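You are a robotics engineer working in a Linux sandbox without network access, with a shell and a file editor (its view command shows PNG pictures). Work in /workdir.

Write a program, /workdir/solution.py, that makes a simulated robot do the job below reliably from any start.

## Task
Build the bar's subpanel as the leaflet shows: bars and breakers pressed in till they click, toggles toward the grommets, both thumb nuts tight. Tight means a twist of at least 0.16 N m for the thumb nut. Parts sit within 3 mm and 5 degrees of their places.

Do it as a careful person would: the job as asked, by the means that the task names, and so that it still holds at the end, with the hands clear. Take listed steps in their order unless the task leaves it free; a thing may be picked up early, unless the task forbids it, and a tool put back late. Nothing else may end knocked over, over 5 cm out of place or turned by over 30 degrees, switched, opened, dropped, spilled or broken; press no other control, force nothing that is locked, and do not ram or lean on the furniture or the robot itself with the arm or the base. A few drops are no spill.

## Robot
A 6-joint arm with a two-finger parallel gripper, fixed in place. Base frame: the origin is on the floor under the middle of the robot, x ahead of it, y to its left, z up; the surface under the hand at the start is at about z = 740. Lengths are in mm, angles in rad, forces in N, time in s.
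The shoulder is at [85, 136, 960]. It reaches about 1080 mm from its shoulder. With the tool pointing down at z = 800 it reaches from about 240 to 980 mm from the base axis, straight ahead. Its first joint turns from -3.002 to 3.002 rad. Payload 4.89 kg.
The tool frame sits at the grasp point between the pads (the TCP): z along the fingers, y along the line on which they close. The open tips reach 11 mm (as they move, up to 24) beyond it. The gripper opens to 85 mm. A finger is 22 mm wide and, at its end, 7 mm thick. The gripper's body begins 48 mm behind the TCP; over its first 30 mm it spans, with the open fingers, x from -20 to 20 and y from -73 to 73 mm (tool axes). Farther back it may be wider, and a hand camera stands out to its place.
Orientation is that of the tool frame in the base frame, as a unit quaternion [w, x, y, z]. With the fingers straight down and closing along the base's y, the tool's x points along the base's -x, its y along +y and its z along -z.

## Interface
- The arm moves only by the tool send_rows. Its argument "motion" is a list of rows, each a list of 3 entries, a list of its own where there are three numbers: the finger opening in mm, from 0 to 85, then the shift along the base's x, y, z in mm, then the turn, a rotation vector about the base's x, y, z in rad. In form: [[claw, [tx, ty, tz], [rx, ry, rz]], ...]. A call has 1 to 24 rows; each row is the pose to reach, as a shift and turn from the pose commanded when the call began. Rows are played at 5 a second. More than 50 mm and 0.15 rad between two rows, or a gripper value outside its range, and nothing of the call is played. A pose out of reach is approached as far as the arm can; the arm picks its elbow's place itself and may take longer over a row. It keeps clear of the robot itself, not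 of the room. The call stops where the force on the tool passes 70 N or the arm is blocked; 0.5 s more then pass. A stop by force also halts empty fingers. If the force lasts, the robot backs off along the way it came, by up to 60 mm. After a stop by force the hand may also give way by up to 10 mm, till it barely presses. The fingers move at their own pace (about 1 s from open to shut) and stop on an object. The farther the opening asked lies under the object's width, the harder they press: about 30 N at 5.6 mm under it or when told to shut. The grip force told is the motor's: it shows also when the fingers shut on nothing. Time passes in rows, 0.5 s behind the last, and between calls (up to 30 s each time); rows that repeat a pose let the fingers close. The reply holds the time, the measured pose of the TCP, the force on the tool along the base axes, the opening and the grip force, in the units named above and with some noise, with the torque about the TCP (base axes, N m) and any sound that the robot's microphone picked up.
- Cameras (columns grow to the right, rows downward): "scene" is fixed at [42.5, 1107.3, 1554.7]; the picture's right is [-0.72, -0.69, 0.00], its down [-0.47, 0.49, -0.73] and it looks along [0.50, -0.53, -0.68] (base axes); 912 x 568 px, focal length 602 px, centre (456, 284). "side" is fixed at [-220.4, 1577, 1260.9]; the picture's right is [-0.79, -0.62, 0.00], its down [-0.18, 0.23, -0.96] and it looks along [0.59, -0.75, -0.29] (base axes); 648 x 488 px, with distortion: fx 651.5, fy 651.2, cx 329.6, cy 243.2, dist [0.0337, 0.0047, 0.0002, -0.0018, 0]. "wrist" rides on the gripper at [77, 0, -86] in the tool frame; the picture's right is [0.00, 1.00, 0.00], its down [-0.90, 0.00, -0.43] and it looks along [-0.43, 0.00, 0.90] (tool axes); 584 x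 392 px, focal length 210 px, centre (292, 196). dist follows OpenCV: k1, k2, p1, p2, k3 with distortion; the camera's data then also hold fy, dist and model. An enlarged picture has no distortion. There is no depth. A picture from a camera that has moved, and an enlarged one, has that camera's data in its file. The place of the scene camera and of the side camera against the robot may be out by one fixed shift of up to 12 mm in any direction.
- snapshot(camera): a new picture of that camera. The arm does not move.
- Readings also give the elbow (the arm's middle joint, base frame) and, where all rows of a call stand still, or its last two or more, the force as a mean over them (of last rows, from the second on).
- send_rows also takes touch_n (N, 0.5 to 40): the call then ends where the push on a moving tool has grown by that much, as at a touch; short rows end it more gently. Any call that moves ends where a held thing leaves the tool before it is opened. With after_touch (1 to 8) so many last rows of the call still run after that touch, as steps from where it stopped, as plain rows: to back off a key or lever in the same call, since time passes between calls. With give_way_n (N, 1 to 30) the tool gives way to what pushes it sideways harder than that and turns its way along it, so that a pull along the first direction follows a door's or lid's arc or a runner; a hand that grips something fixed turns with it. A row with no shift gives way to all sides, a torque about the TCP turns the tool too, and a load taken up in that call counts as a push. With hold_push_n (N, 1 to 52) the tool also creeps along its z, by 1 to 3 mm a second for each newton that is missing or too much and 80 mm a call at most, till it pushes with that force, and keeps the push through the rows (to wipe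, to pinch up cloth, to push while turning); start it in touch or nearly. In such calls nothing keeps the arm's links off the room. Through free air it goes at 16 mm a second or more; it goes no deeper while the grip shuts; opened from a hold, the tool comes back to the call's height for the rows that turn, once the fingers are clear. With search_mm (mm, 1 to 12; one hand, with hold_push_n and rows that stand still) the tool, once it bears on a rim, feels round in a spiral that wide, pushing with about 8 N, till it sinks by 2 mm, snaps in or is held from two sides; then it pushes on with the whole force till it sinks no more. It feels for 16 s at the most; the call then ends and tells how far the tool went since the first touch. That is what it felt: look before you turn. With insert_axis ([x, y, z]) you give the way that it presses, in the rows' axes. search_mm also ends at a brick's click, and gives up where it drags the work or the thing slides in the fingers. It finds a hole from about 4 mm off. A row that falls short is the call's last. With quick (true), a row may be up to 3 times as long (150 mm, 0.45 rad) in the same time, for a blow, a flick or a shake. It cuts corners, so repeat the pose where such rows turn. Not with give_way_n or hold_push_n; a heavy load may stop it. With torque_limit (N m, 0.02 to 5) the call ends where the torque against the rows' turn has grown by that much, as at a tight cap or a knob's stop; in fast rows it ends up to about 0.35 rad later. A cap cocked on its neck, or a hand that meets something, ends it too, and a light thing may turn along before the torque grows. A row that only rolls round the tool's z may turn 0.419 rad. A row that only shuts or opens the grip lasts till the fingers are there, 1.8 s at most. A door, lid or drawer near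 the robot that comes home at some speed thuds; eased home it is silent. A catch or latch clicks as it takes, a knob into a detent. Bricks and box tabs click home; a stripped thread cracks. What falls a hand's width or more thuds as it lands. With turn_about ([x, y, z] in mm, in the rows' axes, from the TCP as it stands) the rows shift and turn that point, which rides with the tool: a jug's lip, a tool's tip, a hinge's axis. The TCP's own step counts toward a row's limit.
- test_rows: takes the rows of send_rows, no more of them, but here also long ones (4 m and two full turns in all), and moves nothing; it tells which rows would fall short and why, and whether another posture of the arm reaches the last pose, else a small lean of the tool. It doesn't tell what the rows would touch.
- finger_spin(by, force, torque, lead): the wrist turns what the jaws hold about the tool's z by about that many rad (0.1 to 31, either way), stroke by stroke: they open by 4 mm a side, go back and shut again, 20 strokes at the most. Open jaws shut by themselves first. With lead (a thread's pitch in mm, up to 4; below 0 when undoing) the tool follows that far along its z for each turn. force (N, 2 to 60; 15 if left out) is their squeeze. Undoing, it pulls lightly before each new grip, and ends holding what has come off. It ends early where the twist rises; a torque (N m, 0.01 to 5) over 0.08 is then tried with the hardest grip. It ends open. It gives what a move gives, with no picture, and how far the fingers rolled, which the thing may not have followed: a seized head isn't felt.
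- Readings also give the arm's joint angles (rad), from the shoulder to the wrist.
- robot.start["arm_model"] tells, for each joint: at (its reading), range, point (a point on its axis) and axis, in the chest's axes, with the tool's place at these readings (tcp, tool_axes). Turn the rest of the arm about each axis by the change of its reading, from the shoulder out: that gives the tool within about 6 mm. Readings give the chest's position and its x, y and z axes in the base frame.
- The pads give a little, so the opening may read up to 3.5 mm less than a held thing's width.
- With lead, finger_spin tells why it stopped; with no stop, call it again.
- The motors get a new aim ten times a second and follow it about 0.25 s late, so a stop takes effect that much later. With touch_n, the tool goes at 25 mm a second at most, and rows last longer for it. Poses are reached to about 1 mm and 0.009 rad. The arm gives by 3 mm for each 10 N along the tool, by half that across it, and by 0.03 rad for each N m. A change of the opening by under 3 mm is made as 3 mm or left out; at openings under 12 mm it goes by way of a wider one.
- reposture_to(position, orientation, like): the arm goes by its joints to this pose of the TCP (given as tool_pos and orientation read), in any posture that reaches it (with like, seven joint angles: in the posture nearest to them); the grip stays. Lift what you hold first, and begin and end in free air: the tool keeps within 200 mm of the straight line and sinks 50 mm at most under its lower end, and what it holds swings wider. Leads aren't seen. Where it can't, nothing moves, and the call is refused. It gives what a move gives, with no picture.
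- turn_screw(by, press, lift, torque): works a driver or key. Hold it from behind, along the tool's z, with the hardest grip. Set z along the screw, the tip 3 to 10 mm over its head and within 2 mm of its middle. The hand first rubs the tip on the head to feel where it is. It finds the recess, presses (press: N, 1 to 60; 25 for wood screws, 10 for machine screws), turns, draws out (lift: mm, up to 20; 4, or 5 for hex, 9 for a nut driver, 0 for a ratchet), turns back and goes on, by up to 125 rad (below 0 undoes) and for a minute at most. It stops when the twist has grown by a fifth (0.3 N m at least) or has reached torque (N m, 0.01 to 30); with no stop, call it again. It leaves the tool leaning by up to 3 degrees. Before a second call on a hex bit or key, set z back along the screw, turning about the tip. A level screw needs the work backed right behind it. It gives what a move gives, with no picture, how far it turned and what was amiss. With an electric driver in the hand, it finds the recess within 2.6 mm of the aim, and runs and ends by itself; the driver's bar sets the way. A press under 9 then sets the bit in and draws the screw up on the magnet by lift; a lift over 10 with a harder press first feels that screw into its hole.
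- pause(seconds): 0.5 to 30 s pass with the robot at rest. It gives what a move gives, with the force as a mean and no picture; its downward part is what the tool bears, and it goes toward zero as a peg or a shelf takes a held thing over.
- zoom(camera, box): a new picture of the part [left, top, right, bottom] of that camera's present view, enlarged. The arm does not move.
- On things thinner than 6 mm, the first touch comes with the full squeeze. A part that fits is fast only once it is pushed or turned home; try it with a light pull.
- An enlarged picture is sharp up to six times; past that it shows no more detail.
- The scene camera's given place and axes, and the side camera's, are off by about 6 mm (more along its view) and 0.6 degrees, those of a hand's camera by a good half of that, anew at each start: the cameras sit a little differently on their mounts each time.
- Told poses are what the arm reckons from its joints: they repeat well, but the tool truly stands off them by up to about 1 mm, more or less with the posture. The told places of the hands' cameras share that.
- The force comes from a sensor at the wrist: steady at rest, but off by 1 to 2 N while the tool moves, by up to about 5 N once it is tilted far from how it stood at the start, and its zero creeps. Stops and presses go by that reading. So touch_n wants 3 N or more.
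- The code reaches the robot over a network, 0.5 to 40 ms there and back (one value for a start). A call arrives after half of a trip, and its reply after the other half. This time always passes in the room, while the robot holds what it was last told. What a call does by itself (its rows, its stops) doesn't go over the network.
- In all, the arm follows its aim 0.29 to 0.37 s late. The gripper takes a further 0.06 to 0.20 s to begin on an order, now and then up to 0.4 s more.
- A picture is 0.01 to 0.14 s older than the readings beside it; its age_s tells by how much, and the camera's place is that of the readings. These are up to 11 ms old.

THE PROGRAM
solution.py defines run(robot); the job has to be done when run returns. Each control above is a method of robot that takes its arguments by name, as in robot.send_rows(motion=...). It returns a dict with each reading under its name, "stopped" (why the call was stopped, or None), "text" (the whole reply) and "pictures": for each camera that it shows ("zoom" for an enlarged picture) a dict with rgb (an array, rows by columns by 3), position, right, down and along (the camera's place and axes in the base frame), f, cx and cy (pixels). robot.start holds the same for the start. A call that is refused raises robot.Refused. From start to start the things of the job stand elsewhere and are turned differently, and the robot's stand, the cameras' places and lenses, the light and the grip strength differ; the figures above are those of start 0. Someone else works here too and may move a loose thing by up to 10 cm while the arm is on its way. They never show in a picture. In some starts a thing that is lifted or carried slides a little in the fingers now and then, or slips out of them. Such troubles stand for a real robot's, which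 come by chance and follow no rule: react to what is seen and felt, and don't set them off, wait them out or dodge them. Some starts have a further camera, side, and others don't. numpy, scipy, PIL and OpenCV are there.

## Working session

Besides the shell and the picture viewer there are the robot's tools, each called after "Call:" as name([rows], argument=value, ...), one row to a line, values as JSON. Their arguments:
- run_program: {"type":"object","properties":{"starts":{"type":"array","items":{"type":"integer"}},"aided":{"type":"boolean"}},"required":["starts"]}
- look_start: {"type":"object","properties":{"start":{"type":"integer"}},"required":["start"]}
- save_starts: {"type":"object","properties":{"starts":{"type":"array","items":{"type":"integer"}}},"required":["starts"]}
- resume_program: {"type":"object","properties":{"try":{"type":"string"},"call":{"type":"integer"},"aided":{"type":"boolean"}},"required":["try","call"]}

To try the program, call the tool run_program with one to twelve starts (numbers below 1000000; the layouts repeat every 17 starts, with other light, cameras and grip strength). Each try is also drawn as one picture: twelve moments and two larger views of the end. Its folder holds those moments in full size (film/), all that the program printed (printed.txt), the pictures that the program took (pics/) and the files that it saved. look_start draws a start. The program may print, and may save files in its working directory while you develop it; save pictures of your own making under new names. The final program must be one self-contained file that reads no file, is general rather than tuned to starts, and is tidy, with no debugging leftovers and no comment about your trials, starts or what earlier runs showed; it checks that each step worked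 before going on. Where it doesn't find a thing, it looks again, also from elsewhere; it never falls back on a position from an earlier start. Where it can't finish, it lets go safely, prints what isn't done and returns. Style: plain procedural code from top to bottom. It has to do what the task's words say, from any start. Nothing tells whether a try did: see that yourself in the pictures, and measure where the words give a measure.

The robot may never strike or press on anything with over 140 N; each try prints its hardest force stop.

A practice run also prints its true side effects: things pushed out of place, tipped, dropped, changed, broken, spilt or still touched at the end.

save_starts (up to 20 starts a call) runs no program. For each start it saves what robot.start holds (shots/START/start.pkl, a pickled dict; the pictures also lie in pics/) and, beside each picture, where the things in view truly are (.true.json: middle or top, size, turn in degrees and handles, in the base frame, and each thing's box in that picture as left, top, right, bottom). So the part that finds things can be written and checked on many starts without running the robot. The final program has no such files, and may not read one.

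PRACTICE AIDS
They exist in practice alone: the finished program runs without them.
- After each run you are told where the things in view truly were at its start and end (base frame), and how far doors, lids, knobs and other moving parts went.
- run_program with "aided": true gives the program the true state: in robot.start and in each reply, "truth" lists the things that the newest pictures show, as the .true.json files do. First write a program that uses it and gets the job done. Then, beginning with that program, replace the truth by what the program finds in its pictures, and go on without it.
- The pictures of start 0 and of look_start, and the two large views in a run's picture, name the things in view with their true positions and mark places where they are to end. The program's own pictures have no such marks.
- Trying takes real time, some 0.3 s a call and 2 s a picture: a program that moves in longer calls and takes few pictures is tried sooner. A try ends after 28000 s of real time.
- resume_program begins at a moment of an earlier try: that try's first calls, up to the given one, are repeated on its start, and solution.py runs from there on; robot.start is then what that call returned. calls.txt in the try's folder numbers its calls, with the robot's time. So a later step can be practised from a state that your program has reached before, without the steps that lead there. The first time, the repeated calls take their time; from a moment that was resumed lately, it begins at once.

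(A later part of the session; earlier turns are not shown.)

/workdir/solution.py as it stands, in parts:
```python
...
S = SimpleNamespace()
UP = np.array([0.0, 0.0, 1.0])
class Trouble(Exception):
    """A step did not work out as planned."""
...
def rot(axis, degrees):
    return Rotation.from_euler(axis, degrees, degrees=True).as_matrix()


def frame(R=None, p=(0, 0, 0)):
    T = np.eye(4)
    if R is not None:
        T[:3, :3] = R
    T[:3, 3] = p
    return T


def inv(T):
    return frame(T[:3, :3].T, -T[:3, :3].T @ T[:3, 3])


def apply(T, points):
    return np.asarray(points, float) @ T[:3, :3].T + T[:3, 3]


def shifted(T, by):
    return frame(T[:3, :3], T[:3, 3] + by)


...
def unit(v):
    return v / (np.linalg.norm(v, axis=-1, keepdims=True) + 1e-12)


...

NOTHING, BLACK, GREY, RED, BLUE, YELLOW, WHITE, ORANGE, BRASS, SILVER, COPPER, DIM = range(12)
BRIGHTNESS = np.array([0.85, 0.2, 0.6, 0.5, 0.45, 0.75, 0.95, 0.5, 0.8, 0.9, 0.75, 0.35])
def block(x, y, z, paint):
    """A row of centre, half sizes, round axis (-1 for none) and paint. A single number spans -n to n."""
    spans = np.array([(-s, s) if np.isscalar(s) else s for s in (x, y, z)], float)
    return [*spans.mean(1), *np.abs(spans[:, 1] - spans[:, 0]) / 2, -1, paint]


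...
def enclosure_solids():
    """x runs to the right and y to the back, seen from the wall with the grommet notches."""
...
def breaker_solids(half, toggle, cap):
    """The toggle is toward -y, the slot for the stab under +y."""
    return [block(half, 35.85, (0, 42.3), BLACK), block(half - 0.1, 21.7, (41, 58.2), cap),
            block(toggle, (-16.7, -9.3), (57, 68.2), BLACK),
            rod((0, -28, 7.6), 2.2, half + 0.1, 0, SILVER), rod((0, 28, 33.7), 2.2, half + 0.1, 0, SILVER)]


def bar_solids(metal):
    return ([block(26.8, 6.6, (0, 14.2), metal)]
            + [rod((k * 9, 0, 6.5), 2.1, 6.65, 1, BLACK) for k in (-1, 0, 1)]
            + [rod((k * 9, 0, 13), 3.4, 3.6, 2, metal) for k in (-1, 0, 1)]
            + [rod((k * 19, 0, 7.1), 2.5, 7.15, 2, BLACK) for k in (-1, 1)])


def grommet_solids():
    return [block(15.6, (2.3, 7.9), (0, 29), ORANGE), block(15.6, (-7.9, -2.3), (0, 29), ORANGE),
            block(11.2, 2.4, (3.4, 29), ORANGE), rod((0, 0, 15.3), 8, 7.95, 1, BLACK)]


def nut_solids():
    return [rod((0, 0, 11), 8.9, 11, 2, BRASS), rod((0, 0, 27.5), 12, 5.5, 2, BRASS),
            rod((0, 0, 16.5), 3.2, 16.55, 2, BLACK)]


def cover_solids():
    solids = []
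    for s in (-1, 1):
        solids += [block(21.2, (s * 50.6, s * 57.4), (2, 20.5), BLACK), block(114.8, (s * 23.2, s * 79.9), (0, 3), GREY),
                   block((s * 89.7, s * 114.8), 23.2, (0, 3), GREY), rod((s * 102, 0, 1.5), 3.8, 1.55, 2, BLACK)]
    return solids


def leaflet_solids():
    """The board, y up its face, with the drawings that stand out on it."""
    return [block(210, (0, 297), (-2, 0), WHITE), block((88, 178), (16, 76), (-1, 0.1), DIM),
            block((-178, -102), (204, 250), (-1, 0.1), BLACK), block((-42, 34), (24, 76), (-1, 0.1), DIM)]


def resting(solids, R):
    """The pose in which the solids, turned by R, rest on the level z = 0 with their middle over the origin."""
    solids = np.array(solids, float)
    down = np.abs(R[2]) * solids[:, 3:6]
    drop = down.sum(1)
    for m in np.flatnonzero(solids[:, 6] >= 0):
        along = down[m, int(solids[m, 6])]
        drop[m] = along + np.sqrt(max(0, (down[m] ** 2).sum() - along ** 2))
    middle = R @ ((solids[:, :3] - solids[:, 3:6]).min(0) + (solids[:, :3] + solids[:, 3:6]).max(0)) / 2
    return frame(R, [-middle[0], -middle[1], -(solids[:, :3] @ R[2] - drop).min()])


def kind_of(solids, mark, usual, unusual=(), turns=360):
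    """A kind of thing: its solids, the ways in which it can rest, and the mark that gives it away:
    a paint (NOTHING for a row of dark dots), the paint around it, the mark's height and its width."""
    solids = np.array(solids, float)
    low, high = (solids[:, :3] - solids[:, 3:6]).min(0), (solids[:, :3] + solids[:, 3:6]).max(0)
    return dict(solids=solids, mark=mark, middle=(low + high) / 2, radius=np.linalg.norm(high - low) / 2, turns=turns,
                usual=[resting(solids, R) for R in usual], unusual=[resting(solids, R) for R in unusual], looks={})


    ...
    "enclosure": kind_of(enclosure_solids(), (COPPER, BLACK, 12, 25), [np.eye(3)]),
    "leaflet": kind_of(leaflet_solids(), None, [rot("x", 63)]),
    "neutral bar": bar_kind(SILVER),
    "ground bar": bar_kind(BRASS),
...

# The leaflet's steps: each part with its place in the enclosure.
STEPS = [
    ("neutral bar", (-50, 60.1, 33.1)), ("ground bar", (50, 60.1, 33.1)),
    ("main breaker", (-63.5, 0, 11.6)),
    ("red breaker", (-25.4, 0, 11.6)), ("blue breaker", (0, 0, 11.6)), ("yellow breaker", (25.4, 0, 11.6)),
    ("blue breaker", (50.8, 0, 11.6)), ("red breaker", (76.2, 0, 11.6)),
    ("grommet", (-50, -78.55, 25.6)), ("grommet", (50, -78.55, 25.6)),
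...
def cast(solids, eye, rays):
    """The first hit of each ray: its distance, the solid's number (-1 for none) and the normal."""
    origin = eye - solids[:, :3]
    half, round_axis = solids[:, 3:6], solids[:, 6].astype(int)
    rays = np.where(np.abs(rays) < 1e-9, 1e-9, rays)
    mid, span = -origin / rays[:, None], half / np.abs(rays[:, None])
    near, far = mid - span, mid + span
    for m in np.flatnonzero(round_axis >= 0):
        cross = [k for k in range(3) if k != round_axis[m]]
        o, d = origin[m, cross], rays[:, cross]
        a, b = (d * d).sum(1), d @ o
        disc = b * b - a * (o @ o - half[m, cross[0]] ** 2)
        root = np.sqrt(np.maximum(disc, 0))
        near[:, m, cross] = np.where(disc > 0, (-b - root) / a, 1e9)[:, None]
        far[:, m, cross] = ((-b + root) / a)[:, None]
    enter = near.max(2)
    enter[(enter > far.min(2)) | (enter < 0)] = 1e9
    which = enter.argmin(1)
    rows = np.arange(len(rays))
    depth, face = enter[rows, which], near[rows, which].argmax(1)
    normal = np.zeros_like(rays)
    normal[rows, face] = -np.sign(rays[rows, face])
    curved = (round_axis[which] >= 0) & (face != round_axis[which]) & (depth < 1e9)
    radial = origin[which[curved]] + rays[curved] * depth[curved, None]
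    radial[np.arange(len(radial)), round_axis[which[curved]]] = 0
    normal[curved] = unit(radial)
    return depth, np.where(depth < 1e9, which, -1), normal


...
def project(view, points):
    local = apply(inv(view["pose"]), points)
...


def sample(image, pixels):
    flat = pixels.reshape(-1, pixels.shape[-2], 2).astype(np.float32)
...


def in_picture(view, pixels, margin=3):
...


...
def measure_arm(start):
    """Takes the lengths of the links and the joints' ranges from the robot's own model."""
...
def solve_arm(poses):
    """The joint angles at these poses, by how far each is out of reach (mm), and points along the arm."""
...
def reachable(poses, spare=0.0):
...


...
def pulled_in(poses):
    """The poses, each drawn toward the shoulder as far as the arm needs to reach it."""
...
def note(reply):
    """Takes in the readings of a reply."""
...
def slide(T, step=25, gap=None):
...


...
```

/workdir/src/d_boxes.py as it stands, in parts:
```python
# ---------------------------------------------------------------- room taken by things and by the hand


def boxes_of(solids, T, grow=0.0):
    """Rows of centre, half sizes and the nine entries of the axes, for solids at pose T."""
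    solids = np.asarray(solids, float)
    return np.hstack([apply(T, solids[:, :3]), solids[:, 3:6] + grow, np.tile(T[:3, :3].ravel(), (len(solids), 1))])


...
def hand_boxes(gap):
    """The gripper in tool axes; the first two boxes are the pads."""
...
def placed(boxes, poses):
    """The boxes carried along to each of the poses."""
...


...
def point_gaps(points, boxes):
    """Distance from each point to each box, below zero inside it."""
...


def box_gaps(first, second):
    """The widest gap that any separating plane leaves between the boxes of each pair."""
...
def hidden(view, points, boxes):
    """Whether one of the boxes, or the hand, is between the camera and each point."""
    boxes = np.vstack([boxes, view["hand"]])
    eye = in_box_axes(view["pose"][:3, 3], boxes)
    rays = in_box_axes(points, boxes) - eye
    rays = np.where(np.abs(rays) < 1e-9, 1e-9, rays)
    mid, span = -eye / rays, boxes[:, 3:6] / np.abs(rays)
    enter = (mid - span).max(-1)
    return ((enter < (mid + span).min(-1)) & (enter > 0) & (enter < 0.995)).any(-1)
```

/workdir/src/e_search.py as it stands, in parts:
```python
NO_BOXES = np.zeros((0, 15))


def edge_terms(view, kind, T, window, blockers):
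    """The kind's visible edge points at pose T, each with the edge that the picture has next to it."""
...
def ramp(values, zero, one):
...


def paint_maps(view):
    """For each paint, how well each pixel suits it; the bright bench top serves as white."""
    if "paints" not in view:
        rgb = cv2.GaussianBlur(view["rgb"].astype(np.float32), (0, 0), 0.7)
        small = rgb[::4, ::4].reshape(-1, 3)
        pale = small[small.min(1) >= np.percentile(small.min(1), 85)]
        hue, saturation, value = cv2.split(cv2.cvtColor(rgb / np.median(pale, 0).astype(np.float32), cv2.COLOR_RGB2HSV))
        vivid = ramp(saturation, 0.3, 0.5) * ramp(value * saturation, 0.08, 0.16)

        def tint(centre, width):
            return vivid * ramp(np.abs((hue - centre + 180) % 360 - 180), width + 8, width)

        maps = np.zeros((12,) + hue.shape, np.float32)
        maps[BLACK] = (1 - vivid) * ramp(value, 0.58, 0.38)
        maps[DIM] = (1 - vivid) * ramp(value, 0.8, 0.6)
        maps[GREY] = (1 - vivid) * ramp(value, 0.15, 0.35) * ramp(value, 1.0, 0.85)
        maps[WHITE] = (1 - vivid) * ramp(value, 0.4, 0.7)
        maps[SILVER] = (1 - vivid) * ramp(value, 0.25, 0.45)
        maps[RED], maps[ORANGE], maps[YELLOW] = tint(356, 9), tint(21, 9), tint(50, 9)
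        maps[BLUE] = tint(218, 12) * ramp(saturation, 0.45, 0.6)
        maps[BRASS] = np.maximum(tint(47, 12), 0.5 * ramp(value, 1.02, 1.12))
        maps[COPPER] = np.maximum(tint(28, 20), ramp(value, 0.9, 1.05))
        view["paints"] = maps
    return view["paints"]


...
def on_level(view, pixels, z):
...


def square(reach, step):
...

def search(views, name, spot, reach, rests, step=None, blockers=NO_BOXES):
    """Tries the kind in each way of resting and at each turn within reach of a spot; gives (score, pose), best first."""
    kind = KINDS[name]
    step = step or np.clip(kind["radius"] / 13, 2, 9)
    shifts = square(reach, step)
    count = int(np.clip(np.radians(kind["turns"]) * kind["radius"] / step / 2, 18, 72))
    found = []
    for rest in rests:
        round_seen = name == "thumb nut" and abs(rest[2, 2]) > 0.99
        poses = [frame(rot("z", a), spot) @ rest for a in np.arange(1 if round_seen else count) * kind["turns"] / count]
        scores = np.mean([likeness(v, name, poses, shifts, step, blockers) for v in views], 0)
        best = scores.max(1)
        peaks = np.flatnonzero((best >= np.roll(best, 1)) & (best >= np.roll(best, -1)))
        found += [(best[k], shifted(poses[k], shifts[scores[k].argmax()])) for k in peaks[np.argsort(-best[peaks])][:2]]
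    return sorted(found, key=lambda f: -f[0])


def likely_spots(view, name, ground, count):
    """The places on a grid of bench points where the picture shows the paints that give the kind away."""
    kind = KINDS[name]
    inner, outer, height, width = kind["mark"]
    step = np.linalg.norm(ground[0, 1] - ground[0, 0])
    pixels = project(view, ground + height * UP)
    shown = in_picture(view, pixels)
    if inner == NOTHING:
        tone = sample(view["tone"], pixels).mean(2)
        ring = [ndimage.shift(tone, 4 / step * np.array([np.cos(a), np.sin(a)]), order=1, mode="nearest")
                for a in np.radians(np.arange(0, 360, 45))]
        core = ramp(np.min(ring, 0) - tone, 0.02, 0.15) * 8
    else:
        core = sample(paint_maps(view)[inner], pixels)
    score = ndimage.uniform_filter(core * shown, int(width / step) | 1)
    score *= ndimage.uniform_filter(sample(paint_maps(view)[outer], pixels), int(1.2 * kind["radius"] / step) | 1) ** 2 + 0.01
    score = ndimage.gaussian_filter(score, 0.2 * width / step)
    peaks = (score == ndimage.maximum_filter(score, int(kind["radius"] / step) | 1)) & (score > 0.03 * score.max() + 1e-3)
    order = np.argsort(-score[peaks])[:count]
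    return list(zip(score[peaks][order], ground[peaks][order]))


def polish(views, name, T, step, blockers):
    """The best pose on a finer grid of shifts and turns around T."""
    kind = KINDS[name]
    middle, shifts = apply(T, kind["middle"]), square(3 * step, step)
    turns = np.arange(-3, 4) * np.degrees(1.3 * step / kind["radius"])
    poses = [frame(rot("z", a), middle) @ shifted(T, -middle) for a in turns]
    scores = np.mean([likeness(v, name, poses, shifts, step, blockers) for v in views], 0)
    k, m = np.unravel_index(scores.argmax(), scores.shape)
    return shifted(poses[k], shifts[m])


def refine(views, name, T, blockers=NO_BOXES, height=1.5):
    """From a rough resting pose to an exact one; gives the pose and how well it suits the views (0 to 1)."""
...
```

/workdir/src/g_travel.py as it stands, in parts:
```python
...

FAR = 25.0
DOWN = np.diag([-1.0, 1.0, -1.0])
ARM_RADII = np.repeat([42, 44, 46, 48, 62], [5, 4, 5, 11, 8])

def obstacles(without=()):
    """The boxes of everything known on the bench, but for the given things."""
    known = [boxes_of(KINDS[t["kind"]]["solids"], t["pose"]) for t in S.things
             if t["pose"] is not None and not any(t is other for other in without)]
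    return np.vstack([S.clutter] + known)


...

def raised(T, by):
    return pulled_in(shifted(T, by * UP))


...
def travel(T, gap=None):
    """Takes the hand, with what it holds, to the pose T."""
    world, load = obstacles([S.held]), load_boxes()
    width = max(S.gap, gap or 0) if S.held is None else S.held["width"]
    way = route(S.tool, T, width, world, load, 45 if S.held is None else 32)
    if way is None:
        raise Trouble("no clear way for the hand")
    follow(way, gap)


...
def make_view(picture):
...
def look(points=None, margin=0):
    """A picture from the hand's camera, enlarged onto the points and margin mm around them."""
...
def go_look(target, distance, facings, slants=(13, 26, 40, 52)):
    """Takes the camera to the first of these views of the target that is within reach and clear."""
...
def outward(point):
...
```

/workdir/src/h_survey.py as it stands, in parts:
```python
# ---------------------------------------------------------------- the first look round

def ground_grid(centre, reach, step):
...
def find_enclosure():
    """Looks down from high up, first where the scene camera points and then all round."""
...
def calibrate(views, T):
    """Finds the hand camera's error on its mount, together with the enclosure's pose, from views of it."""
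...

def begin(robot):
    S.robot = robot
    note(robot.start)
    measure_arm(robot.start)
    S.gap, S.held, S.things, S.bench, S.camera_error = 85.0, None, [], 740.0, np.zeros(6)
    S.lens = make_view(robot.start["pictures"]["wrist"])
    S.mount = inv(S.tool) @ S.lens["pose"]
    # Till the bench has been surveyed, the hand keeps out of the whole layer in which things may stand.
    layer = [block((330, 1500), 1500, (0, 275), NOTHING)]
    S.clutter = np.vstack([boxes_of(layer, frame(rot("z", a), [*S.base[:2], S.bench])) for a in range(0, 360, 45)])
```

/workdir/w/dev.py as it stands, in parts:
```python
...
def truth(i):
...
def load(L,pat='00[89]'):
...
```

View /workdir/w/a.png

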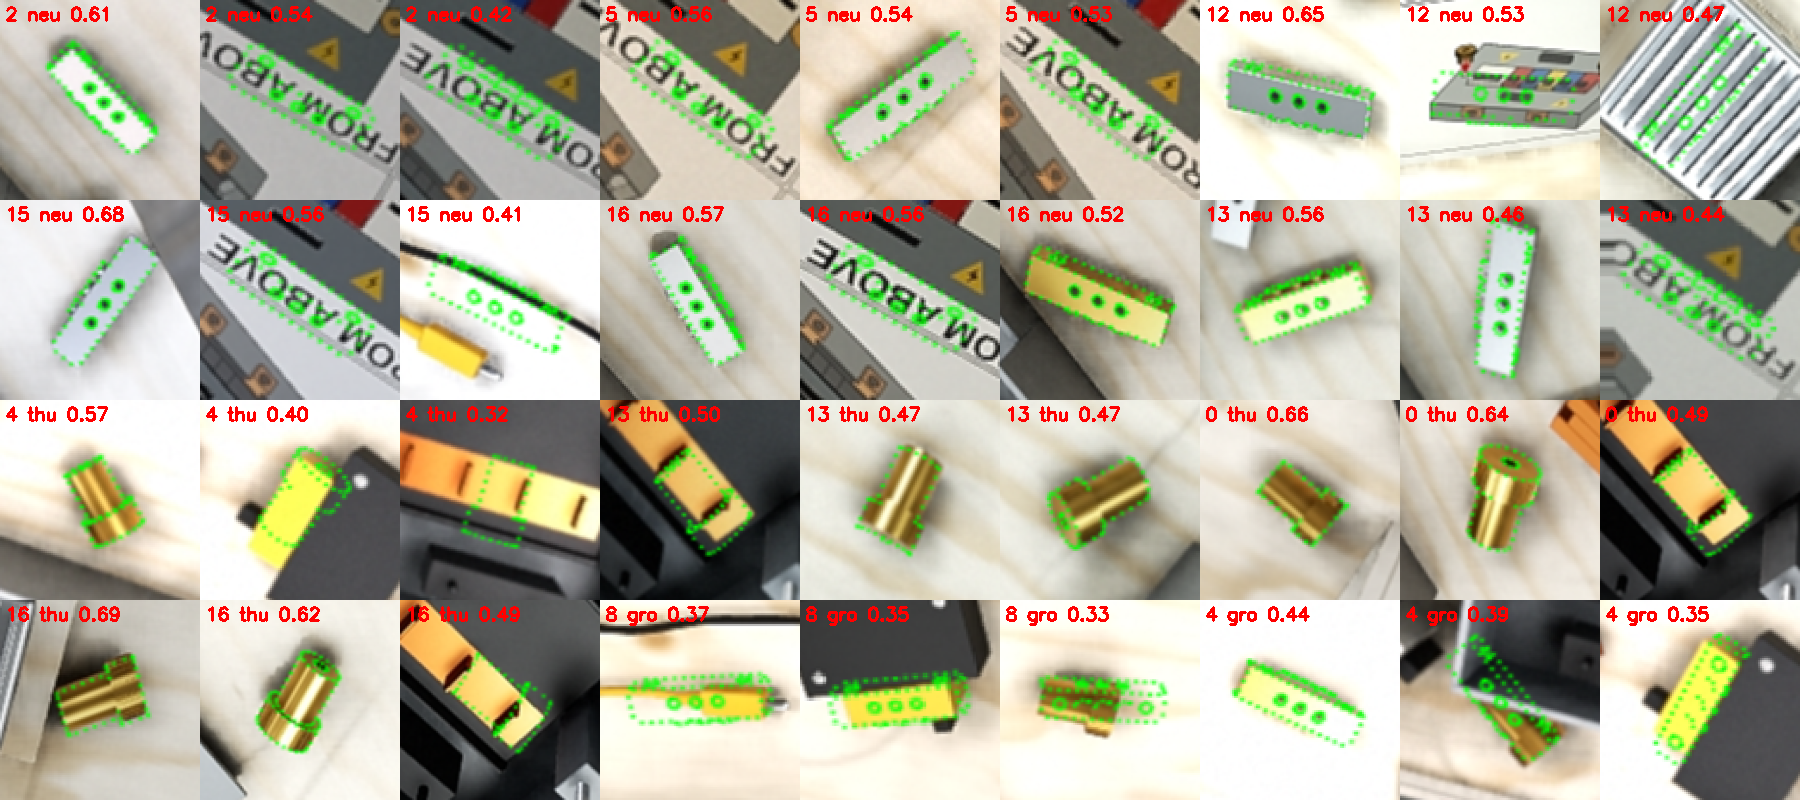

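```bash
cd /workdir && python3 - <<'E'
import pickle,numpy as np
st=pickle.load(open('shots/0/start.pkl','rb'));print(np.array(st['arm_model']['range']))
E
cat > build.sh <<'E'
#!/bin/bash
# joins the pieces; optional extra files (development only) are appended. FINAL=1 strips the lines marked #D
cd /workdir
python3 - "$@" <<'PY'
import glob,sys,os
parts=[open(f).read().strip('\n') for f in sorted(glob.glob('src/*.py'))+sys.argv[1:]]
text='\n\n\n'.join(parts)+'\n'
if os.environ.get('FINAL'): text=''.join(l for l in text.splitlines(True) if not l.rstrip().endswith('#D'))
open('solution.py','w').write(text)
PY
E
python3 - <<'E'
s=open('/workdir/src/b_shapes.py').read()
i=s.index('def leaflet_solids');j=s.index('def resting')
s=s[:i]+s[j:]
s=s.replace('''    "leaflet": kind_of(leaflet_solids(), None, [rot("x", 63)]),\n''','')
s=s.replace('''NOTHING, BLACK, GREY, RED, BLUE, YELLOW, WHITE, ORANGE, BRASS, SILVER, COPPER, DIM = range(12)''','''NOTHING, BLACK, GREY, RED, BLUE, YELLOW, WHITE, ORANGE, BRASS, METAL, COPPER, DIM = range(12)''')
s=s.replace('SILVER','METAL')
s=s.replace('''def bar_solids(metal):
    return ([block(26.8, 6.6, (0, 14.2), metal)]''','''def bar_solids():
    return ([block(26.8, 6.6, (0, 14.2), METAL)]''').replace("3.4, 3.6, 2, metal)","3.4, 3.6, 2, METAL)")
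i=s.index('def kind_of');j=s.index("# The leaflet's steps")
s=s[:i]+'''def grip(axis, x, y, z, floor=None, fits=False):
    """Two opposite faces of a block, across the axis. The pads stay above floor; fits marks a grip for the assembly."""
    shape = np.array(block(x, y, z, NOTHING))
    return dict(axis=axis, centre=shape[:3], half=shape[3:6], width=2 * shape[3 + axis], floor=floor, fits=fits)


def kind_of(solids, mark, usual, unusual=(), grips=(), alike=1, entry=0, hover=0):
    """A kind of thing: its solids, the ways in which it can rest, its grips and the number of turns that look alike.

    The mark gives it away: a paint (NOTHING for dark dots), the paint around it, its height and its width.
    At entry above its place the thing is still free; at hover it is above all its neighbours.
    """
    solids = np.array(solids, float)
    low, high = (solids[:, :3] - solids[:, 3:6]).min(0), (solids[:, :3] + solids[:, 3:6]).max(0)
    return dict(solids=solids, mark=mark, middle=(low + high) / 2, radius=np.linalg.norm(high - low) / 2,
                usual=[resting(solids, R) for R in usual], unusual=[resting(solids, R) for R in unusual],
                grips=grips, alike=alike, entry=entry, hover=hover, looks={}, grasps={})


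def breaker_kind(half, toggle, cap):
    return kind_of(breaker_solids(half, toggle, cap), (BLACK, WHITE, 45, 35) if cap == WHITE else (cap, BLACK, 25, 18),
                   [rot("y", 90), rot("y", -90), np.eye(3)], [rot("x", 90), rot("x", -90)],
                   [grip(1, half, 21.7, (42.3, 58.2), 43.3, True), grip(1, half, 35.85, (0, 42.3)),
                    grip(2, half, (-2, 20), (0, 58.2)), grip(0, half, 30, (10, 55))], entry=16, hover=78)


KINDS = {
    "enclosure": kind_of(enclosure_solids(), None, [np.eye(3)]),
    "red breaker": breaker_kind(12, 5.5, RED),
    "blue breaker": breaker_kind(12, 5.5, BLUE),
    "yellow breaker": breaker_kind(12, 5.5, YELLOW),
    "grommet": kind_of(grommet_solids(), (ORANGE, ORANGE, 20, 14), [np.eye(3), rot("x", 90)], [rot("y", 90), rot("x", 180)],
                       [grip(1, 12, 7.9, (9, 29), 9, True), grip(0, 15.6, 7.9, (0, 29)), grip(2, 12, 7.9, (0, 29)),
                        grip(1, 15.6, 7.9, (0, 29))], alike=2, entry=34, hover=45),
    "cover": kind_of(cover_solids(), (YELLOW, GREY, 15, 14), [np.eye(3)], [],
                     [grip(axis, 21.2, (s * 50.6, s * 57.4), (3, 20.5), 4.5, True) for axis in (1, 0) for s in (-1, 1)],
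                     alike=2, entry=30, hover=40),
    "main breaker": breaker_kind(24.8, 19, WHITE),
    "thumb nut": kind_of(nut_solids(), (BRASS, BRASS, 15, 16), [rot("x", 82.2), np.eye(3)], [rot("x", 180)],
                         [grip(0, 12, 1, (22, 33), 23.5, True), grip(0, 12, 1, (22, 33))], alike=12, entry=17, hover=35),
    "bar": kind_of(bar_solids(), (NOTHING, METAL, 13, 24), [rot("x", 90), np.eye(3)], [rot("x", 180), rot("y", 90)],
                   [grip(0, 26.8, 6.6, (0, 14.2), 2, True), grip(0, 26.8, 6.6, (0, 14.2)), grip(1, 12, 6.6, (0, 14.2)),
                    grip(2, 12, 6.6, (0, 16.6))], alike=2, entry=14, hover=42),
}
KINDS["cover"]["usual"].insert(0, shifted(KINDS["cover"]["usual"][0], 12 * UP))  # on its wooden rest

'''+s[j:]
s=s.replace('''("neutral bar", (-50, 60.1, 33.1)), ("ground bar", (50, 60.1, 33.1))''','''("bar", (-50, 60.1, 33.1)), ("bar", (50, 60.1, 33.1))''').replace("# The leaflet's steps: each part with its place in the enclosure.","# The leaflet's steps: each part with its place in the enclosure. The silver bar goes left, the brass one right.")
open('/workdir/src/b_shapes.py','w').write(s)

s=open('/workdir/src/e_search.py').read()
s=s.replace("maps[SILVER] = (1 - vivid) * ramp(value, 0.25, 0.45)","maps[METAL] = np.maximum((1 - vivid) * ramp(value, 0.25, 0.45), tint(47, 12))").replace('SILVER','METAL')
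s=s.replace('''    count = int(np.clip(np.radians(kind["turns"]) * kind["radius"] / step / 2, 18, 72))
''','''    count = int(np.clip(np.pi * kind["radius"] / step, 18, 72))
''').replace('''        round_seen = name == "thumb nut" and abs(rest[2, 2]) > 0.99
        poses = [frame(rot("z", a), spot) @ rest for a in np.arange(1 if round_seen else count) * kind["turns"] / count]
''','''        turns = np.arange(0, 360 / (kind["alike"] if abs(rest[2, 2]) > 0.99 else 1), 360 / count)
        poses = [frame(rot("z", a), spot) @ rest for a in turns]
''')
i=s.index('def likely_spots');j=s.index('def polish')
s=s[:i]+'''def likely_spots(view, name, ground, blockers):
    """The places on a grid of bench points where the picture shows the paints that give the kind away."""
    kind = KINDS[name]
    inner, outer, height, width = kind["mark"]
    step = np.linalg.norm(ground[0, 1] - ground[0, 0])
    pixels = project(view, ground + height * UP)
    if inner == NOTHING:
        tone = sample(view["tone"], pixels).mean(2)
        ring = [ndimage.shift(tone, 4 / step * np.array([np.cos(a), np.sin(a)]), order=1, mode="nearest")
                for a in np.radians(np.arange(0, 360, 45))]
        core = ramp(np.min(ring, 0) - tone, 0.02, 0.15) * 8
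    else:
        core = sample(paint_maps(view)[inner], pixels)
    around = (2.4 if outer == WHITE else 1.2) * kind["radius"]
    score = ndimage.uniform_filter(core * in_picture(view, pixels), int(width / step) | 1)
    score *= ndimage.uniform_filter(sample(paint_maps(view)[outer], pixels), int(around / step) | 1) ** (1 + (outer != WHITE)) + 0.01
    score = ndimage.gaussian_filter(score, 0.2 * width / step)
    peaks = (score == ndimage.maximum_filter(score, int(min(kind["radius"], 40) / step) | 1)) & (score > 0.005)
    peaks[peaks] = ~hidden(view, ground[peaks] + height * UP, blockers)
    return list(zip(score[peaks], ground[peaks]))


'''+s[j:]
open('/workdir/src/e_search.py','w').write(s)

s=open('/workdir/src/d_boxes.py').read()
s=s.replace('''    enter = (mid - span).max(-1)
    return ((enter < (mid + span).min(-1)) & (enter > 0) & (enter < 0.995)).any(-1)''','''    enter = (mid - span).max(-1)
    return ((enter < (mid + span).min(-1)) & (enter > 0) & (enter < 0.995)).any(-1)


def grown(boxes, by):
    return np.hstack([boxes[:, :3], boxes[:, 3:6] + by, boxes[:, 6:]])


def least_gaps(poses, shapes, boxes, limit):
    """At each pose, the least distance (up to limit) from the shapes that it carries to the boxes."""
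    moved = placed(shapes, poses)
    span = np.linalg.norm(shapes[:, 3:6], axis=1)
    boxes = boxes[(point_gaps(poses[:, :3, 3], boxes) < (np.linalg.norm(shapes[:, :3], axis=1) + span).max() + limit).any(0)]
    least = np.full(len(poses), float(limit))
    k, m, n = np.nonzero(point_gaps(moved[..., :3], boxes) - span[:, None] < limit)
    if len(k):
        np.minimum.at(least, k, box_gaps(moved[k, m], boxes[n]))
    return least


def lowest(boxes):
    return boxes[..., 2] - (np.abs(boxes[..., 12:]) * boxes[..., 3:6]).sum(-1)


def middle_of(thing):
    return apply(thing["pose"], KINDS[thing["kind"]]["middle"])


def thing_boxes(things):
    return np.vstack([NO_BOXES] + [boxes_of(KINDS[t["kind"]]["solids"], t["pose"]) for t in things if t["pose"] is not None])''')
s=s.replace('''def boxes_of(solids, T, grow=0.0):''','''NO_BOXES = np.zeros((0, 15))


def boxes_of(solids, T):''').replace("solids[:, 3:6] + grow,","solids[:, 3:6],").replace("by the hand\n\n\nNO_BOXES","by the hand\n\nNO_BOXES")
open('/workdir/src/d_boxes.py','w').write(s)
s=open('/workdir/src/e_search.py').read()
s=s.replace("NO_BOXES = np.zeros((0, 15))\n","# ---------------------------------------------------------------- exact poses from edges\n")
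open('/workdir/src/e_search.py','w').write(s)

s=open('/workdir/src/g_travel.py').read()
i=s.index('def obstacles');j=s.index('def raised')
s=s[:i]+'''def others(*without):
    return [t for t in S.things if not any(t is other for other in without)]


def obstacles(*without):
    """The boxes of everything known on the bench, but for the given things."""
    return np.vstack([S.boards, S.clutter, thing_boxes(others(*without))])


def blockers_of(*without):
    """The boxes that can hide something from the camera."""
    return np.vstack([S.boards, thing_boxes(others(*without))])


def clearance(poses, gap, world, load=NO_BOXES, limit=15):
    """At each pose, the least distance (up to limit) from the hand, its load and the arm to the world."""
    poses = np.asarray(poses)
    hand = hand_boxes(gap)
    spheres = solve_arm(poses)[2]
    least = least_gaps(poses, np.vstack([hand, load]), world, limit)
    least = np.minimum(least, lowest(placed(hand[2:], poses)).min(1) - S.bench)
    least = np.minimum(least, (spheres[..., 2] - ARM_RADII).min(1) - S.bench)
    tall = world[2 * world[:, 2] - lowest(world) > (spheres[..., 2] - ARM_RADII).min() - limit]
    if len(tall):
        least = np.minimum(least, (point_gaps(spheres, tall).min(-1) - ARM_RADII).min(1))
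    return least


'''+s[j:]
s=s.replace("FAR = 25.0\n","").replace("obstacles([S.held])","obstacles(S.held)")
open('/workdir/src/g_travel.py','w').write(s)

s=open('/workdir/src/h_survey.py').read()
s=s[:s.index('def begin')].rstrip()+'\n'
s=s.replace("the first look round","finding the enclosure")
open('/workdir/src/h_survey.py','w').write(s)
E
cat > src/i_parts.py <<'E'
# ---------------------------------------------------------------- finding the parts

SURE, LIKELY = 0.58, 0.44


def best_views(views, point, radius, blockers, count):
    """The views that show a ring round the point most fully and most nearly from above."""
    ring = point + radius * np.array([rot("z", a)[0] for a in range(0, 360, 45)] + [0 * UP])
    merits = [np.mean(in_picture(v, project(v, ring)) & ~hidden(v, ring, blockers)) ** 3
              * unit(v["pose"][:3, 3] - point)[2] ** 2 * np.sqrt(v["f"] / np.linalg.norm(v["pose"][:3, 3] - point)) for v in views]
    return [views[k] for k in np.argsort(merits)[::-1][:count] if merits[k] > 0.4 * max(merits) > 0]


def identify(views, name, spot, reach, blockers, rests):
    """The likeliest pose of the kind near a spot on the bench, as a thing; None if nothing there is like it."""
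    kind = KINDS[name]
    views = best_views(views, spot + 20 * UP, (1.1 if name == "cover" else 0.7) * kind["radius"], blockers, 2)
    rough = search(views[:1], name, spot, reach, rests, blockers=blockers) if views else []
    fine = [refine(views, name, T, blockers) for score, T in rough[:3] if score > max(0.2, 0.85 * rough[0][0])]
    return max((dict(kind=name, pose=T, quality=quality, placed=False) for T, quality in fine),
               key=lambda t: t["quality"], default=None)


def overlaps(thing, boxes):
    return least_gaps(thing["pose"][None], boxes_of(KINDS[thing["kind"]]["solids"], frame()), boxes, 0)[0] < -4


def sightings(views, name, count, blockers, rests):
    """The things of the kind that show in the views, best first; the search ends once count of them are sure."""
    kind = KINDS[name]
    spots = []
    for view in views:
        if name == "cover" or view["f"] > 1.2 * S.lens["f"]:
            centre = on_level(view, np.array(view["rgb"].shape[1::-1]) / 2, S.bench)
            spots += likely_spots(view, name, ground_grid(centre, 300, 2), grown(blockers, 2))
    found, tried = [], []
    for _, spot in sorted(spots, key=lambda s: -s[0]):
        if len(tried) > 10 + 3 * count or sum(t["quality"] > SURE for t in found) >= count:
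            break
        if any(np.linalg.norm(spot - other) < min(30, 0.6 * kind["radius"]) for other in tried):
            continue
        tried.append(spot)
        thing = identify(views, name, spot, 110 if name == "cover" else 0.75 * kind["radius"], blockers, rests)
        if thing and thing["quality"] > 0.3 and not overlaps(thing, blockers):
            rivals = [t for t in found if overlaps(thing, thing_boxes([t]))]
            if all(t["quality"] < thing["quality"] for t in rivals):
                found = [t for t in found if not any(t is rival for rival in rivals)] + [thing]
    return sorted(found, key=lambda t: -t["quality"])


def yellowness(views, thing):
    """How much more yellow than the bench a thing's middle looks; this tells brass from silver."""
    points = apply(thing["pose"], KINDS[thing["kind"]]["middle"] + square(3, 1.5) + [15, 0, 0])
    shares = []
    for view in best_views(views, middle_of(thing), 30, blockers_of(thing), 5):
        colour = sample(view["rgb"], project(view, points)).mean(0) / np.percentile(view["rgb"], 85, axis=(0, 1))
        shares.append(1 - colour[2] / colour[0])
    return np.mean(shares or [0])


# ---------------------------------------------------------------- finding what else stands on the bench


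def depth_points(view, partners):
    """Points on the view's edges, each at the height at which the partner views agree with it best."""
    def reduced(v):
        lens = np.array([[v["f"], 0, v["centre"][0] - 0.25], [0, v["f"], v["centre"][1] - 0.25], [0, 0, 1.5]]) / 1.5
        return cv2.resize(v["tone"].mean(2), None, fx=1 / 1.5, fy=1 / 1.5, interpolation=cv2.INTER_AREA), lens

    def local_mean(image):
        return cv2.blur(image, (5, 5))

    grey, lens = reduced(view)
    mean = local_mean(grey)
    spread = local_mean(grey * grey) - mean * mean
    eye, to_ray = view["pose"][:3, 3], view["pose"][:3, :3] @ np.linalg.inv(lens)
    drops = 1 / np.linspace(1 / (eye[2] - S.bench - 290), 1 / (eye[2] + 20), 150)
    votes = np.zeros((len(drops),) + grey.shape, np.float32)
    for partner in partners:
        image, other_lens = reduced(partner)
        for k, drop in enumerate(drops):
            warp = other_lens @ partner["pose"][:3, :3].T @ (drop * to_ray - np.outer(eye - partner["pose"][:3, 3], to_ray[2]))
            seen = cv2.warpPerspective(image, warp, grey.shape[::-1], flags=cv2.INTER_LINEAR | cv2.WARP_INVERSE_MAP)
            level = local_mean(seen)
            agreement = 2 * (local_mean(seen * grey) - level * mean) / (local_mean(seen * seen) - level * level + spread + 2e-5)
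            votes[k] += cv2.blur(np.maximum(agreement * (np.abs(level - mean) < 0.15), 0) ** 2, (3, 3))
    best = votes.argmax(0)
    rival = np.where(np.abs(np.arange(len(drops))[:, None, None] - best) > 8, votes, 0).max(0)
    edges = cv2.Canny((grey * 250).astype(np.uint8), 20, 50) > 0
    v, u = np.nonzero(edges & (votes.max(0) > np.maximum(1.4, rival + 0.3)))
    rays = np.column_stack([u, v, np.ones(len(u))]) @ to_ray.T
    points = eye - rays * (drops[best[v, u]] / rays[:, 2])[:, None]
    points = points[(points[:, 2] > S.bench + 9) & (points[:, 2] < S.bench + 285) & (rays[:, 2] < -0.3)]
    return points[~hidden(view, points, grown(view["hand"], 3))]


def find_boards(points):
    """The boxes of the leaflets that lean on their stands, from the points that lie on them."""
    boards, lean = [NO_BOXES], np.tan(np.radians(27))
    normals = np.array([rot("z", a)[:2, 1] for a in range(360)])
    while True:
        tall = points[points[:, 2] > S.bench + 80]
        feet = tall[:, :2] @ normals.T - (tall[:, 2:] - S.bench) * lean
        votes = np.array([np.histogram(foot, 1000, (-2000, 2000))[0] for foot in feet.T])
        votes = ndimage.uniform_filter1d(votes * 3.0, 3, axis=1)
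        turn, cell = np.unravel_index(votes.argmax(), votes.shape)
        if votes.max() < 200:
            return np.vstack(boards)
        T = frame(rot("z", turn), [*(normals[turn] * (cell * 4 - 1998)), S.bench])
        local = apply(inv(T), points)
        along = np.sort(local[(np.abs(local[:, 1] - local[:, 2] * lean) < 7) & (local[:, 2] > 60), 0])
        first = (np.searchsorted(along, along + 425) - np.arange(len(along))).argmax()
        low, high = np.percentile(along[(along >= along[first]) & (along < along[first] + 425)], [0.5, 99.5])
        spare = np.clip(420 - (high - low), 5, 70)
        span = (low - spare, high + spare)
        boards += [boxes_of([block(span, (0, 299), (-40, 2), NOTHING)], T @ frame(rot("x", 63))),
                   boxes_of([block(span, (100, 200), (0, 170), NOTHING)], T)]
        points = points[point_gaps(points, np.vstack(boards)).min(1) > 18]


def columns(points):
    """Boxes that stand on the bench and reach up to the points, wherever several of them lie together."""
    cells, cell_of, counts = np.unique(np.floor(points[:, :2] / 10), axis=0, return_inverse=True, return_counts=True)
    solids = []
    for k in np.flatnonzero(counts >= 6):
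        inside = points[cell_of == k]
        top = np.sort(inside[:, 2])[-3]
        if (inside[:, 2] > top - 12).sum() >= 6:
            solids.append(block(*np.percentile(inside[:, :2], [10, 90], axis=0).T + [-1.5, 1.5], (S.bench, top + 2), NOTHING))
    return boxes_of(solids, frame()) if solids else NO_BOXES
E
cat > src/j_overview.py <<'E'
# ---------------------------------------------------------------- the first look round

NEAR_TILES = [(x, -170) for x in range(-400, 401, 200)] + [(x, 50) for x in range(400, -401, -200)]
FAR_TILES = [(-600, 50), (-600, -170), (-300, -390), (0, -390), (300, -390), (600, -170), (600, 50), (400, 270), (-400, 270)]


def begin(robot):
    S.robot = robot
    note(robot.start)
    measure_arm(robot.start)
    S.gap, S.held, S.things, S.bench, S.camera_error = 85.0, None, [], 740.0, np.zeros(6)
    S.lens = make_view(robot.start["pictures"]["wrist"])
    S.mount = inv(S.tool) @ S.lens["pose"]
    # Till the bench has been surveyed, the hand keeps out of the whole layer in which things may stand.
    layer = [block((330, 1500), 1500, (0, 275), NOTHING)]
    S.clutter = np.vstack([boxes_of(layer, frame(rot("z", a), [*S.base[:2], S.bench])) for a in range(0, 360, 45)])
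    S.boards = NO_BOXES


def survey_enclosure():
    slide(raised(S.tool, max(0, S.bench + 380 - S.tool[2, 3])), 45)
    T = find_enclosure()
    middle, views = apply(T, [0, 0, 30]), []
    for turn, distance, slants in ((0, 410, (13, 26, 40)), (-110, 410, (13, 2, -10, -22)), (110, 410, (13, 2, -10, -22)),
                                   (0, 470, (42, 50))):
        if go_look(middle, distance, [outward(middle) + turn, outward(middle) + 0.7 * turn], slants):
            views.append(look(middle, 135))
    S.box = dict(kind="enclosure", pose=calibrate(views, T), placed=True)
    S.things, S.bench = [S.box], S.box["pose"][2, 3]


def look_over(spot):
    """From high above a spot: an enlarged and a whole picture, and whole ones from two places close by."""
    if not any(go_look(spot, distance, [outward(spot)]) for distance in (440, 520, 620)):
        return []
    views, start = [look(spot, 170), look()], S.tool
    for aside in ([0, 60, 0], [-60, 0, 0]):
        T = pulled_in(shifted(start, rot("z", outward(spot)) @ aside))
        if reachable(T) and clearance([T], S.gap, obstacles())[0] > 5:
            slide(T, 45)
            views.append(look())
    return views


def closer_look(thing):
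    """Looks at a doubtful thing from right above and fits it anew."""
    middle = middle_of(thing)
    if any(go_look(middle, distance, [outward(middle)]) for distance in (400, 480, 600)):
        kind = KINDS[thing["kind"]]
        again = identify([look(middle, 1.2 * kind["radius"] + 20)], thing["kind"], np.array([*middle[:2], S.bench]),
                         10 + kind["radius"] / 4, blockers_of(thing), kind["usual"] + kind["unusual"])
        thing.update(again or dict(quality=0))


def find_parts(views):
    """Adds the parts that are still missing, as far as the views show them; tells whether all are there."""
    for name, kind in KINDS.items():
        missing = sum(step[0] == name for step in STEPS) - sum(t["kind"] == name for t in others(S.box))
        if missing > 0:
            found = sightings(views, name, missing, blockers_of(), kind["usual"])[:missing + 2]
            if sum(t["quality"] > SURE for t in found) < missing:
                for thing in found:
                    if thing["quality"] <= SURE:
                        closer_look(thing)
            for thing in sorted(found, key=lambda t: -t["quality"])[:missing]:
                if thing["quality"] > LIKELY and not overlaps(thing, blockers_of()):
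                    S.things.append(thing)
    return len(S.things) == len(STEPS) + 1


def survey():
    """Finds the enclosure, the parts, what else stands about, and the stretch of bench that is sure to be there."""
    survey_enclosure()
    views, points = [], np.zeros((0, 3))
    for tiles in (NEAR_TILES, FAR_TILES):
        groups = [group for x, y in tiles for group in [look_over(apply(S.box["pose"], [x, y, 0]))] if group]
        S.groups = groups  #D
        views += [view for group in groups for view in group[:2]]
        for group in groups:
            nearest = sorted((g[1] for g in groups), key=lambda v: np.linalg.norm(v["pose"][:3, 3] - group[1]["pose"][:3, 3]))
            points = np.vstack([points, depth_points(group[1], group[2:] + nearest[1:4])])
        S.boards = find_boards(points)
        if find_parts(views):
            break
    else:
        raise Trouble("not all parts were found")
    bars = sorted((t for t in S.things if t["kind"] == "bar"), key=lambda t: yellowness(views, t))
    S.things = others(*bars) + bars
    for boxes, margin in ((S.boards, 18), (thing_boxes(S.things), 8)):
        points = points[point_gaps(points, boxes).min(1, initial=99) > margin]
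    cover = next(t for t in S.things if t["kind"] == "cover")
    S.clutter = np.vstack([columns(points), boxes_of([block(100, 75, (-12, -2), NOTHING)], cover["pose"])])
    corners = apply(S.box["pose"], [[x, y, 0] for x in (-115, 115) for y in (-80, 80)])
    S.free_bench = cv2.convexHull(np.array([middle_of(t) for t in S.things] + list(corners), np.float32)[:, :2].copy())
E
cat > w/collect.py <<'E'
def run(robot):
    import pickle,time
    t0=time.time()
    begin(robot)
    try: survey()
    except Trouble as e: print(e)
    def keep(v): return {k:v[k] for k in('told','f','rgb','centre','tool','hand')}
    pickle.dump(dict(groups=[[keep(v) for v in g] for g in S.groups],err=S.camera_error,things=S.things,boards=S.boards,clutter=S.clutter,hull=getattr(S,'free_bench',None)),open('survey.pkl','wb'))
    print(' '.join(f"{t['kind'][:3]}{t.get('quality',0)*100:.0f}" for t in S.things),len(S.boards),len(S.clutter),round(time.time()-t0))
E
cat > w/t5.py <<'E'
from dev import *
NM={'cable grommet':'grommet','subpanel cover':'cover','neutral bar':'bar','ground bar':'bar'}
closer_look=lambda t:None
for L in map(int,sys.argv[1:]):
    d=load(L);V=d['tiles']+d['wide'];S.lens=dict(f=d['wide'][0]['f']);S.box=dict(kind='enclosure',pose=d['T'],placed=True);S.things=[S.box];tr=[(t['name'],np.array(t['centre'])) for t in truth(L)]
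    t0=time.time();W=d['wide']
    pts=np.vstack([depth_points(r,sorted(W,key=lambda v:np.linalg.norm(v['pose'][:3,3]-r['pose'][:3,3]))[1:6]) for r in W]);t1=time.time()
    S.boards=find_boards(pts);ok=find_parts(V);out=[]
    for t in S.things[1:]:
        e,n=min((np.linalg.norm(middle_of(t)-p),k) for k,p in tr if NM.get(k,k)==t['kind'])
        out.append(f"{t['kind'][:3]}{t['quality']*100:.0f}"+(f'(!{e:.0f})' if e>3 else '')+(f'{n[0]}{yellowness(V,t):.2f}' if t['kind']=='bar' else ''))
    print(L,ok,len(S.boards),' '.join(out),f'{t1-t0:.0f}+{time.time()-t1:.0f}s',flush=True);pickle.dump((S.things,S.boards,pts),open(f'w/F{L}.pkl','wb'))
E
export OMP_NUM_THREADS=1 OPENBLAS_NUM_THREADS=1; (python3 w/t5.py 0 1 2 3 4 5 6 7 8 > w/o1 2>&1 & python3 w/t5.py 9 10 11 12 13 14 15 16 > w/o2 2>&1; wait); cat w/o1 w/o2
```

```text
[[-2.96706  2.96706]
 [-1.65806  1.95477]
 [ 0.       0.     ]
 [ 0.03491  2.86234]
 [-1.15192  4.76475]
 [-2.96706  2.96706]
 [-3.05433  3.05433]]
0 True 2 red86 red66 blu85 blu79 yel86 gro79 gro72 cov58 mai84 thu66 thu64(!3) bar74g0.08 bar70n-0.11 13+11s
1 True 2 red79 red79 blu81 blu80 yel82 gro81 gro78(!3) cov59 mai79 thu63 thu61 bar68(!3)g0.19 bar64n-0.11 10+8s
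2 True 2 red87 red83 blu83 blu76 yel70 gro79 gro75 cov65 mai79 thu65 thu62 bar66g0.60 bar61n-0.05 11+10s
3 True 2 red81 red81 blu78 blu73 yel81 gro79 gro73 cov60 mai72 thu63 thu63 bar73n-0.04 bar71g0.36 10+10s
Traceback (most recent call last):
  File "/workdir/w/t5.py", line 8, in <module>
    S.boards=find_boards(pts);ok=find_parts(V);out=[]
                                 ~~~~~~~~~~^^^
  File "/workdir/src/j_overview.py", line 64, in find_parts
    closer_look(thing)
    ~~~~~~~~~~~^^^^^^^
  File "/workdir/src/j_overview.py", line 48, in closer_look
    if any(go_look(middle, distance, [outward(middle)]) for distance in (400, 480, 600)):
       ~~~^^^^^^^^^^^^^^^^^^^^^^^^^^^^^^^^^^^^^^^^^^^^^^^^^^^^^^^^^^^^^^^^^^^^^^^^^^^^^^
  File "/workdir/src/j_overview.py", line 48, in <genexpr>
    if any(go_look(middle, distance, [outward(middle)]) for distance in (400, 480, 600)):
           ~~~~~~~^^^^^^^^^^^^^^^^^^^^^^^^^^^^^^^^^^^^^
  File "/workdir/src/g_travel.py", line 106, in go_look
    poses = np.array([viewpoint(target, distance, facing, slant) for slant in slants for facing in facings])
                      ~~~~~~~~~^^^^^^^^^^^^^^^^^^^^^^^^^^^^^^^^^
  File "/workdir/src/g_travel.py", line 101, in viewpoint
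    return frame(R, target - distance * sight - R @ S.mount[:3, 3])
                                                    ^^^^^^^
AttributeError: 'types.SimpleNamespace' object has no attribute 'mount'
9 True 2 red81 red77 blu81 blu80(!3) yel83(!3) gro70(!3) gro67 cov58(!10) mai67 thu64(!3) thu58 bar66g0.39 bar60n-0.08 13+11s
10 True 2 red79 red69 blu87 blu85 yel85 gro76 gro75 cov60 mai81 thu66 thu63 bar72n-0.11 bar68g0.33 10+9s
11 True 2 red86 red85 blu81 blu79 yel76 gro79 gro74 cov59 mai87 thu71 thu69 bar70g0.33 bar69n-0.11 10+10s
12 True 0 red84 red83 blu83 blu76 yel84 gro71 gro68 cov60 mai79 thu68 thu68 bar68g0.67 bar65n-0.08 10+9s
Traceback (most recent call last):
  File "/workdir/w/t5.py", line 8, in <module>
    S.boards=find_boards(pts);ok=find_parts(V);out=[]
                                 ~~~~~~~~~~^^^
  File "/workdir/src/j_overview.py", line 64, in find_parts
    closer_look(thing)
    ~~~~~~~~~~~^^^^^^^
  File "/workdir/src/j_overview.py", line 48, in closer_look
    if any(go_look(middle, distance, [outward(middle)]) for distance in (400, 480, 600)):
       ~~~^^^^^^^^^^^^^^^^^^^^^^^^^^^^^^^^^^^^^^^^^^^^^^^^^^^^^^^^^^^^^^^^^^^^^^^^^^^^^^
  File "/workdir/src/j_overview.py", line 48, in <genexpr>
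    if any(go_look(middle, distance, [outward(middle)]) for distance in (400, 480, 600)):
           ~~~~~~~^^^^^^^^^^^^^^^^^^^^^^^^^^^^^^^^^^^^^
  File "/workdir/src/g_travel.py", line 106, in go_look
    poses = np.array([viewpoint(target, distance, facing, slant) for slant in slants for facing in facings])
                      ~~~~~~~~~^^^^^^^^^^^^^^^^^^^^^^^^^^^^^^^^^
  File "/workdir/src/g_travel.py", line 101, in viewpoint
    return frame(R, target - distance * sight - R @ S.mount[:3, 3])
                                                    ^^^^^^^
AttributeError: 'types.SimpleNamespace' object has no attribute 'mount'
```

```bash
cd /workdir && ./build.sh w/collect.py
```

```text
(no output)
```

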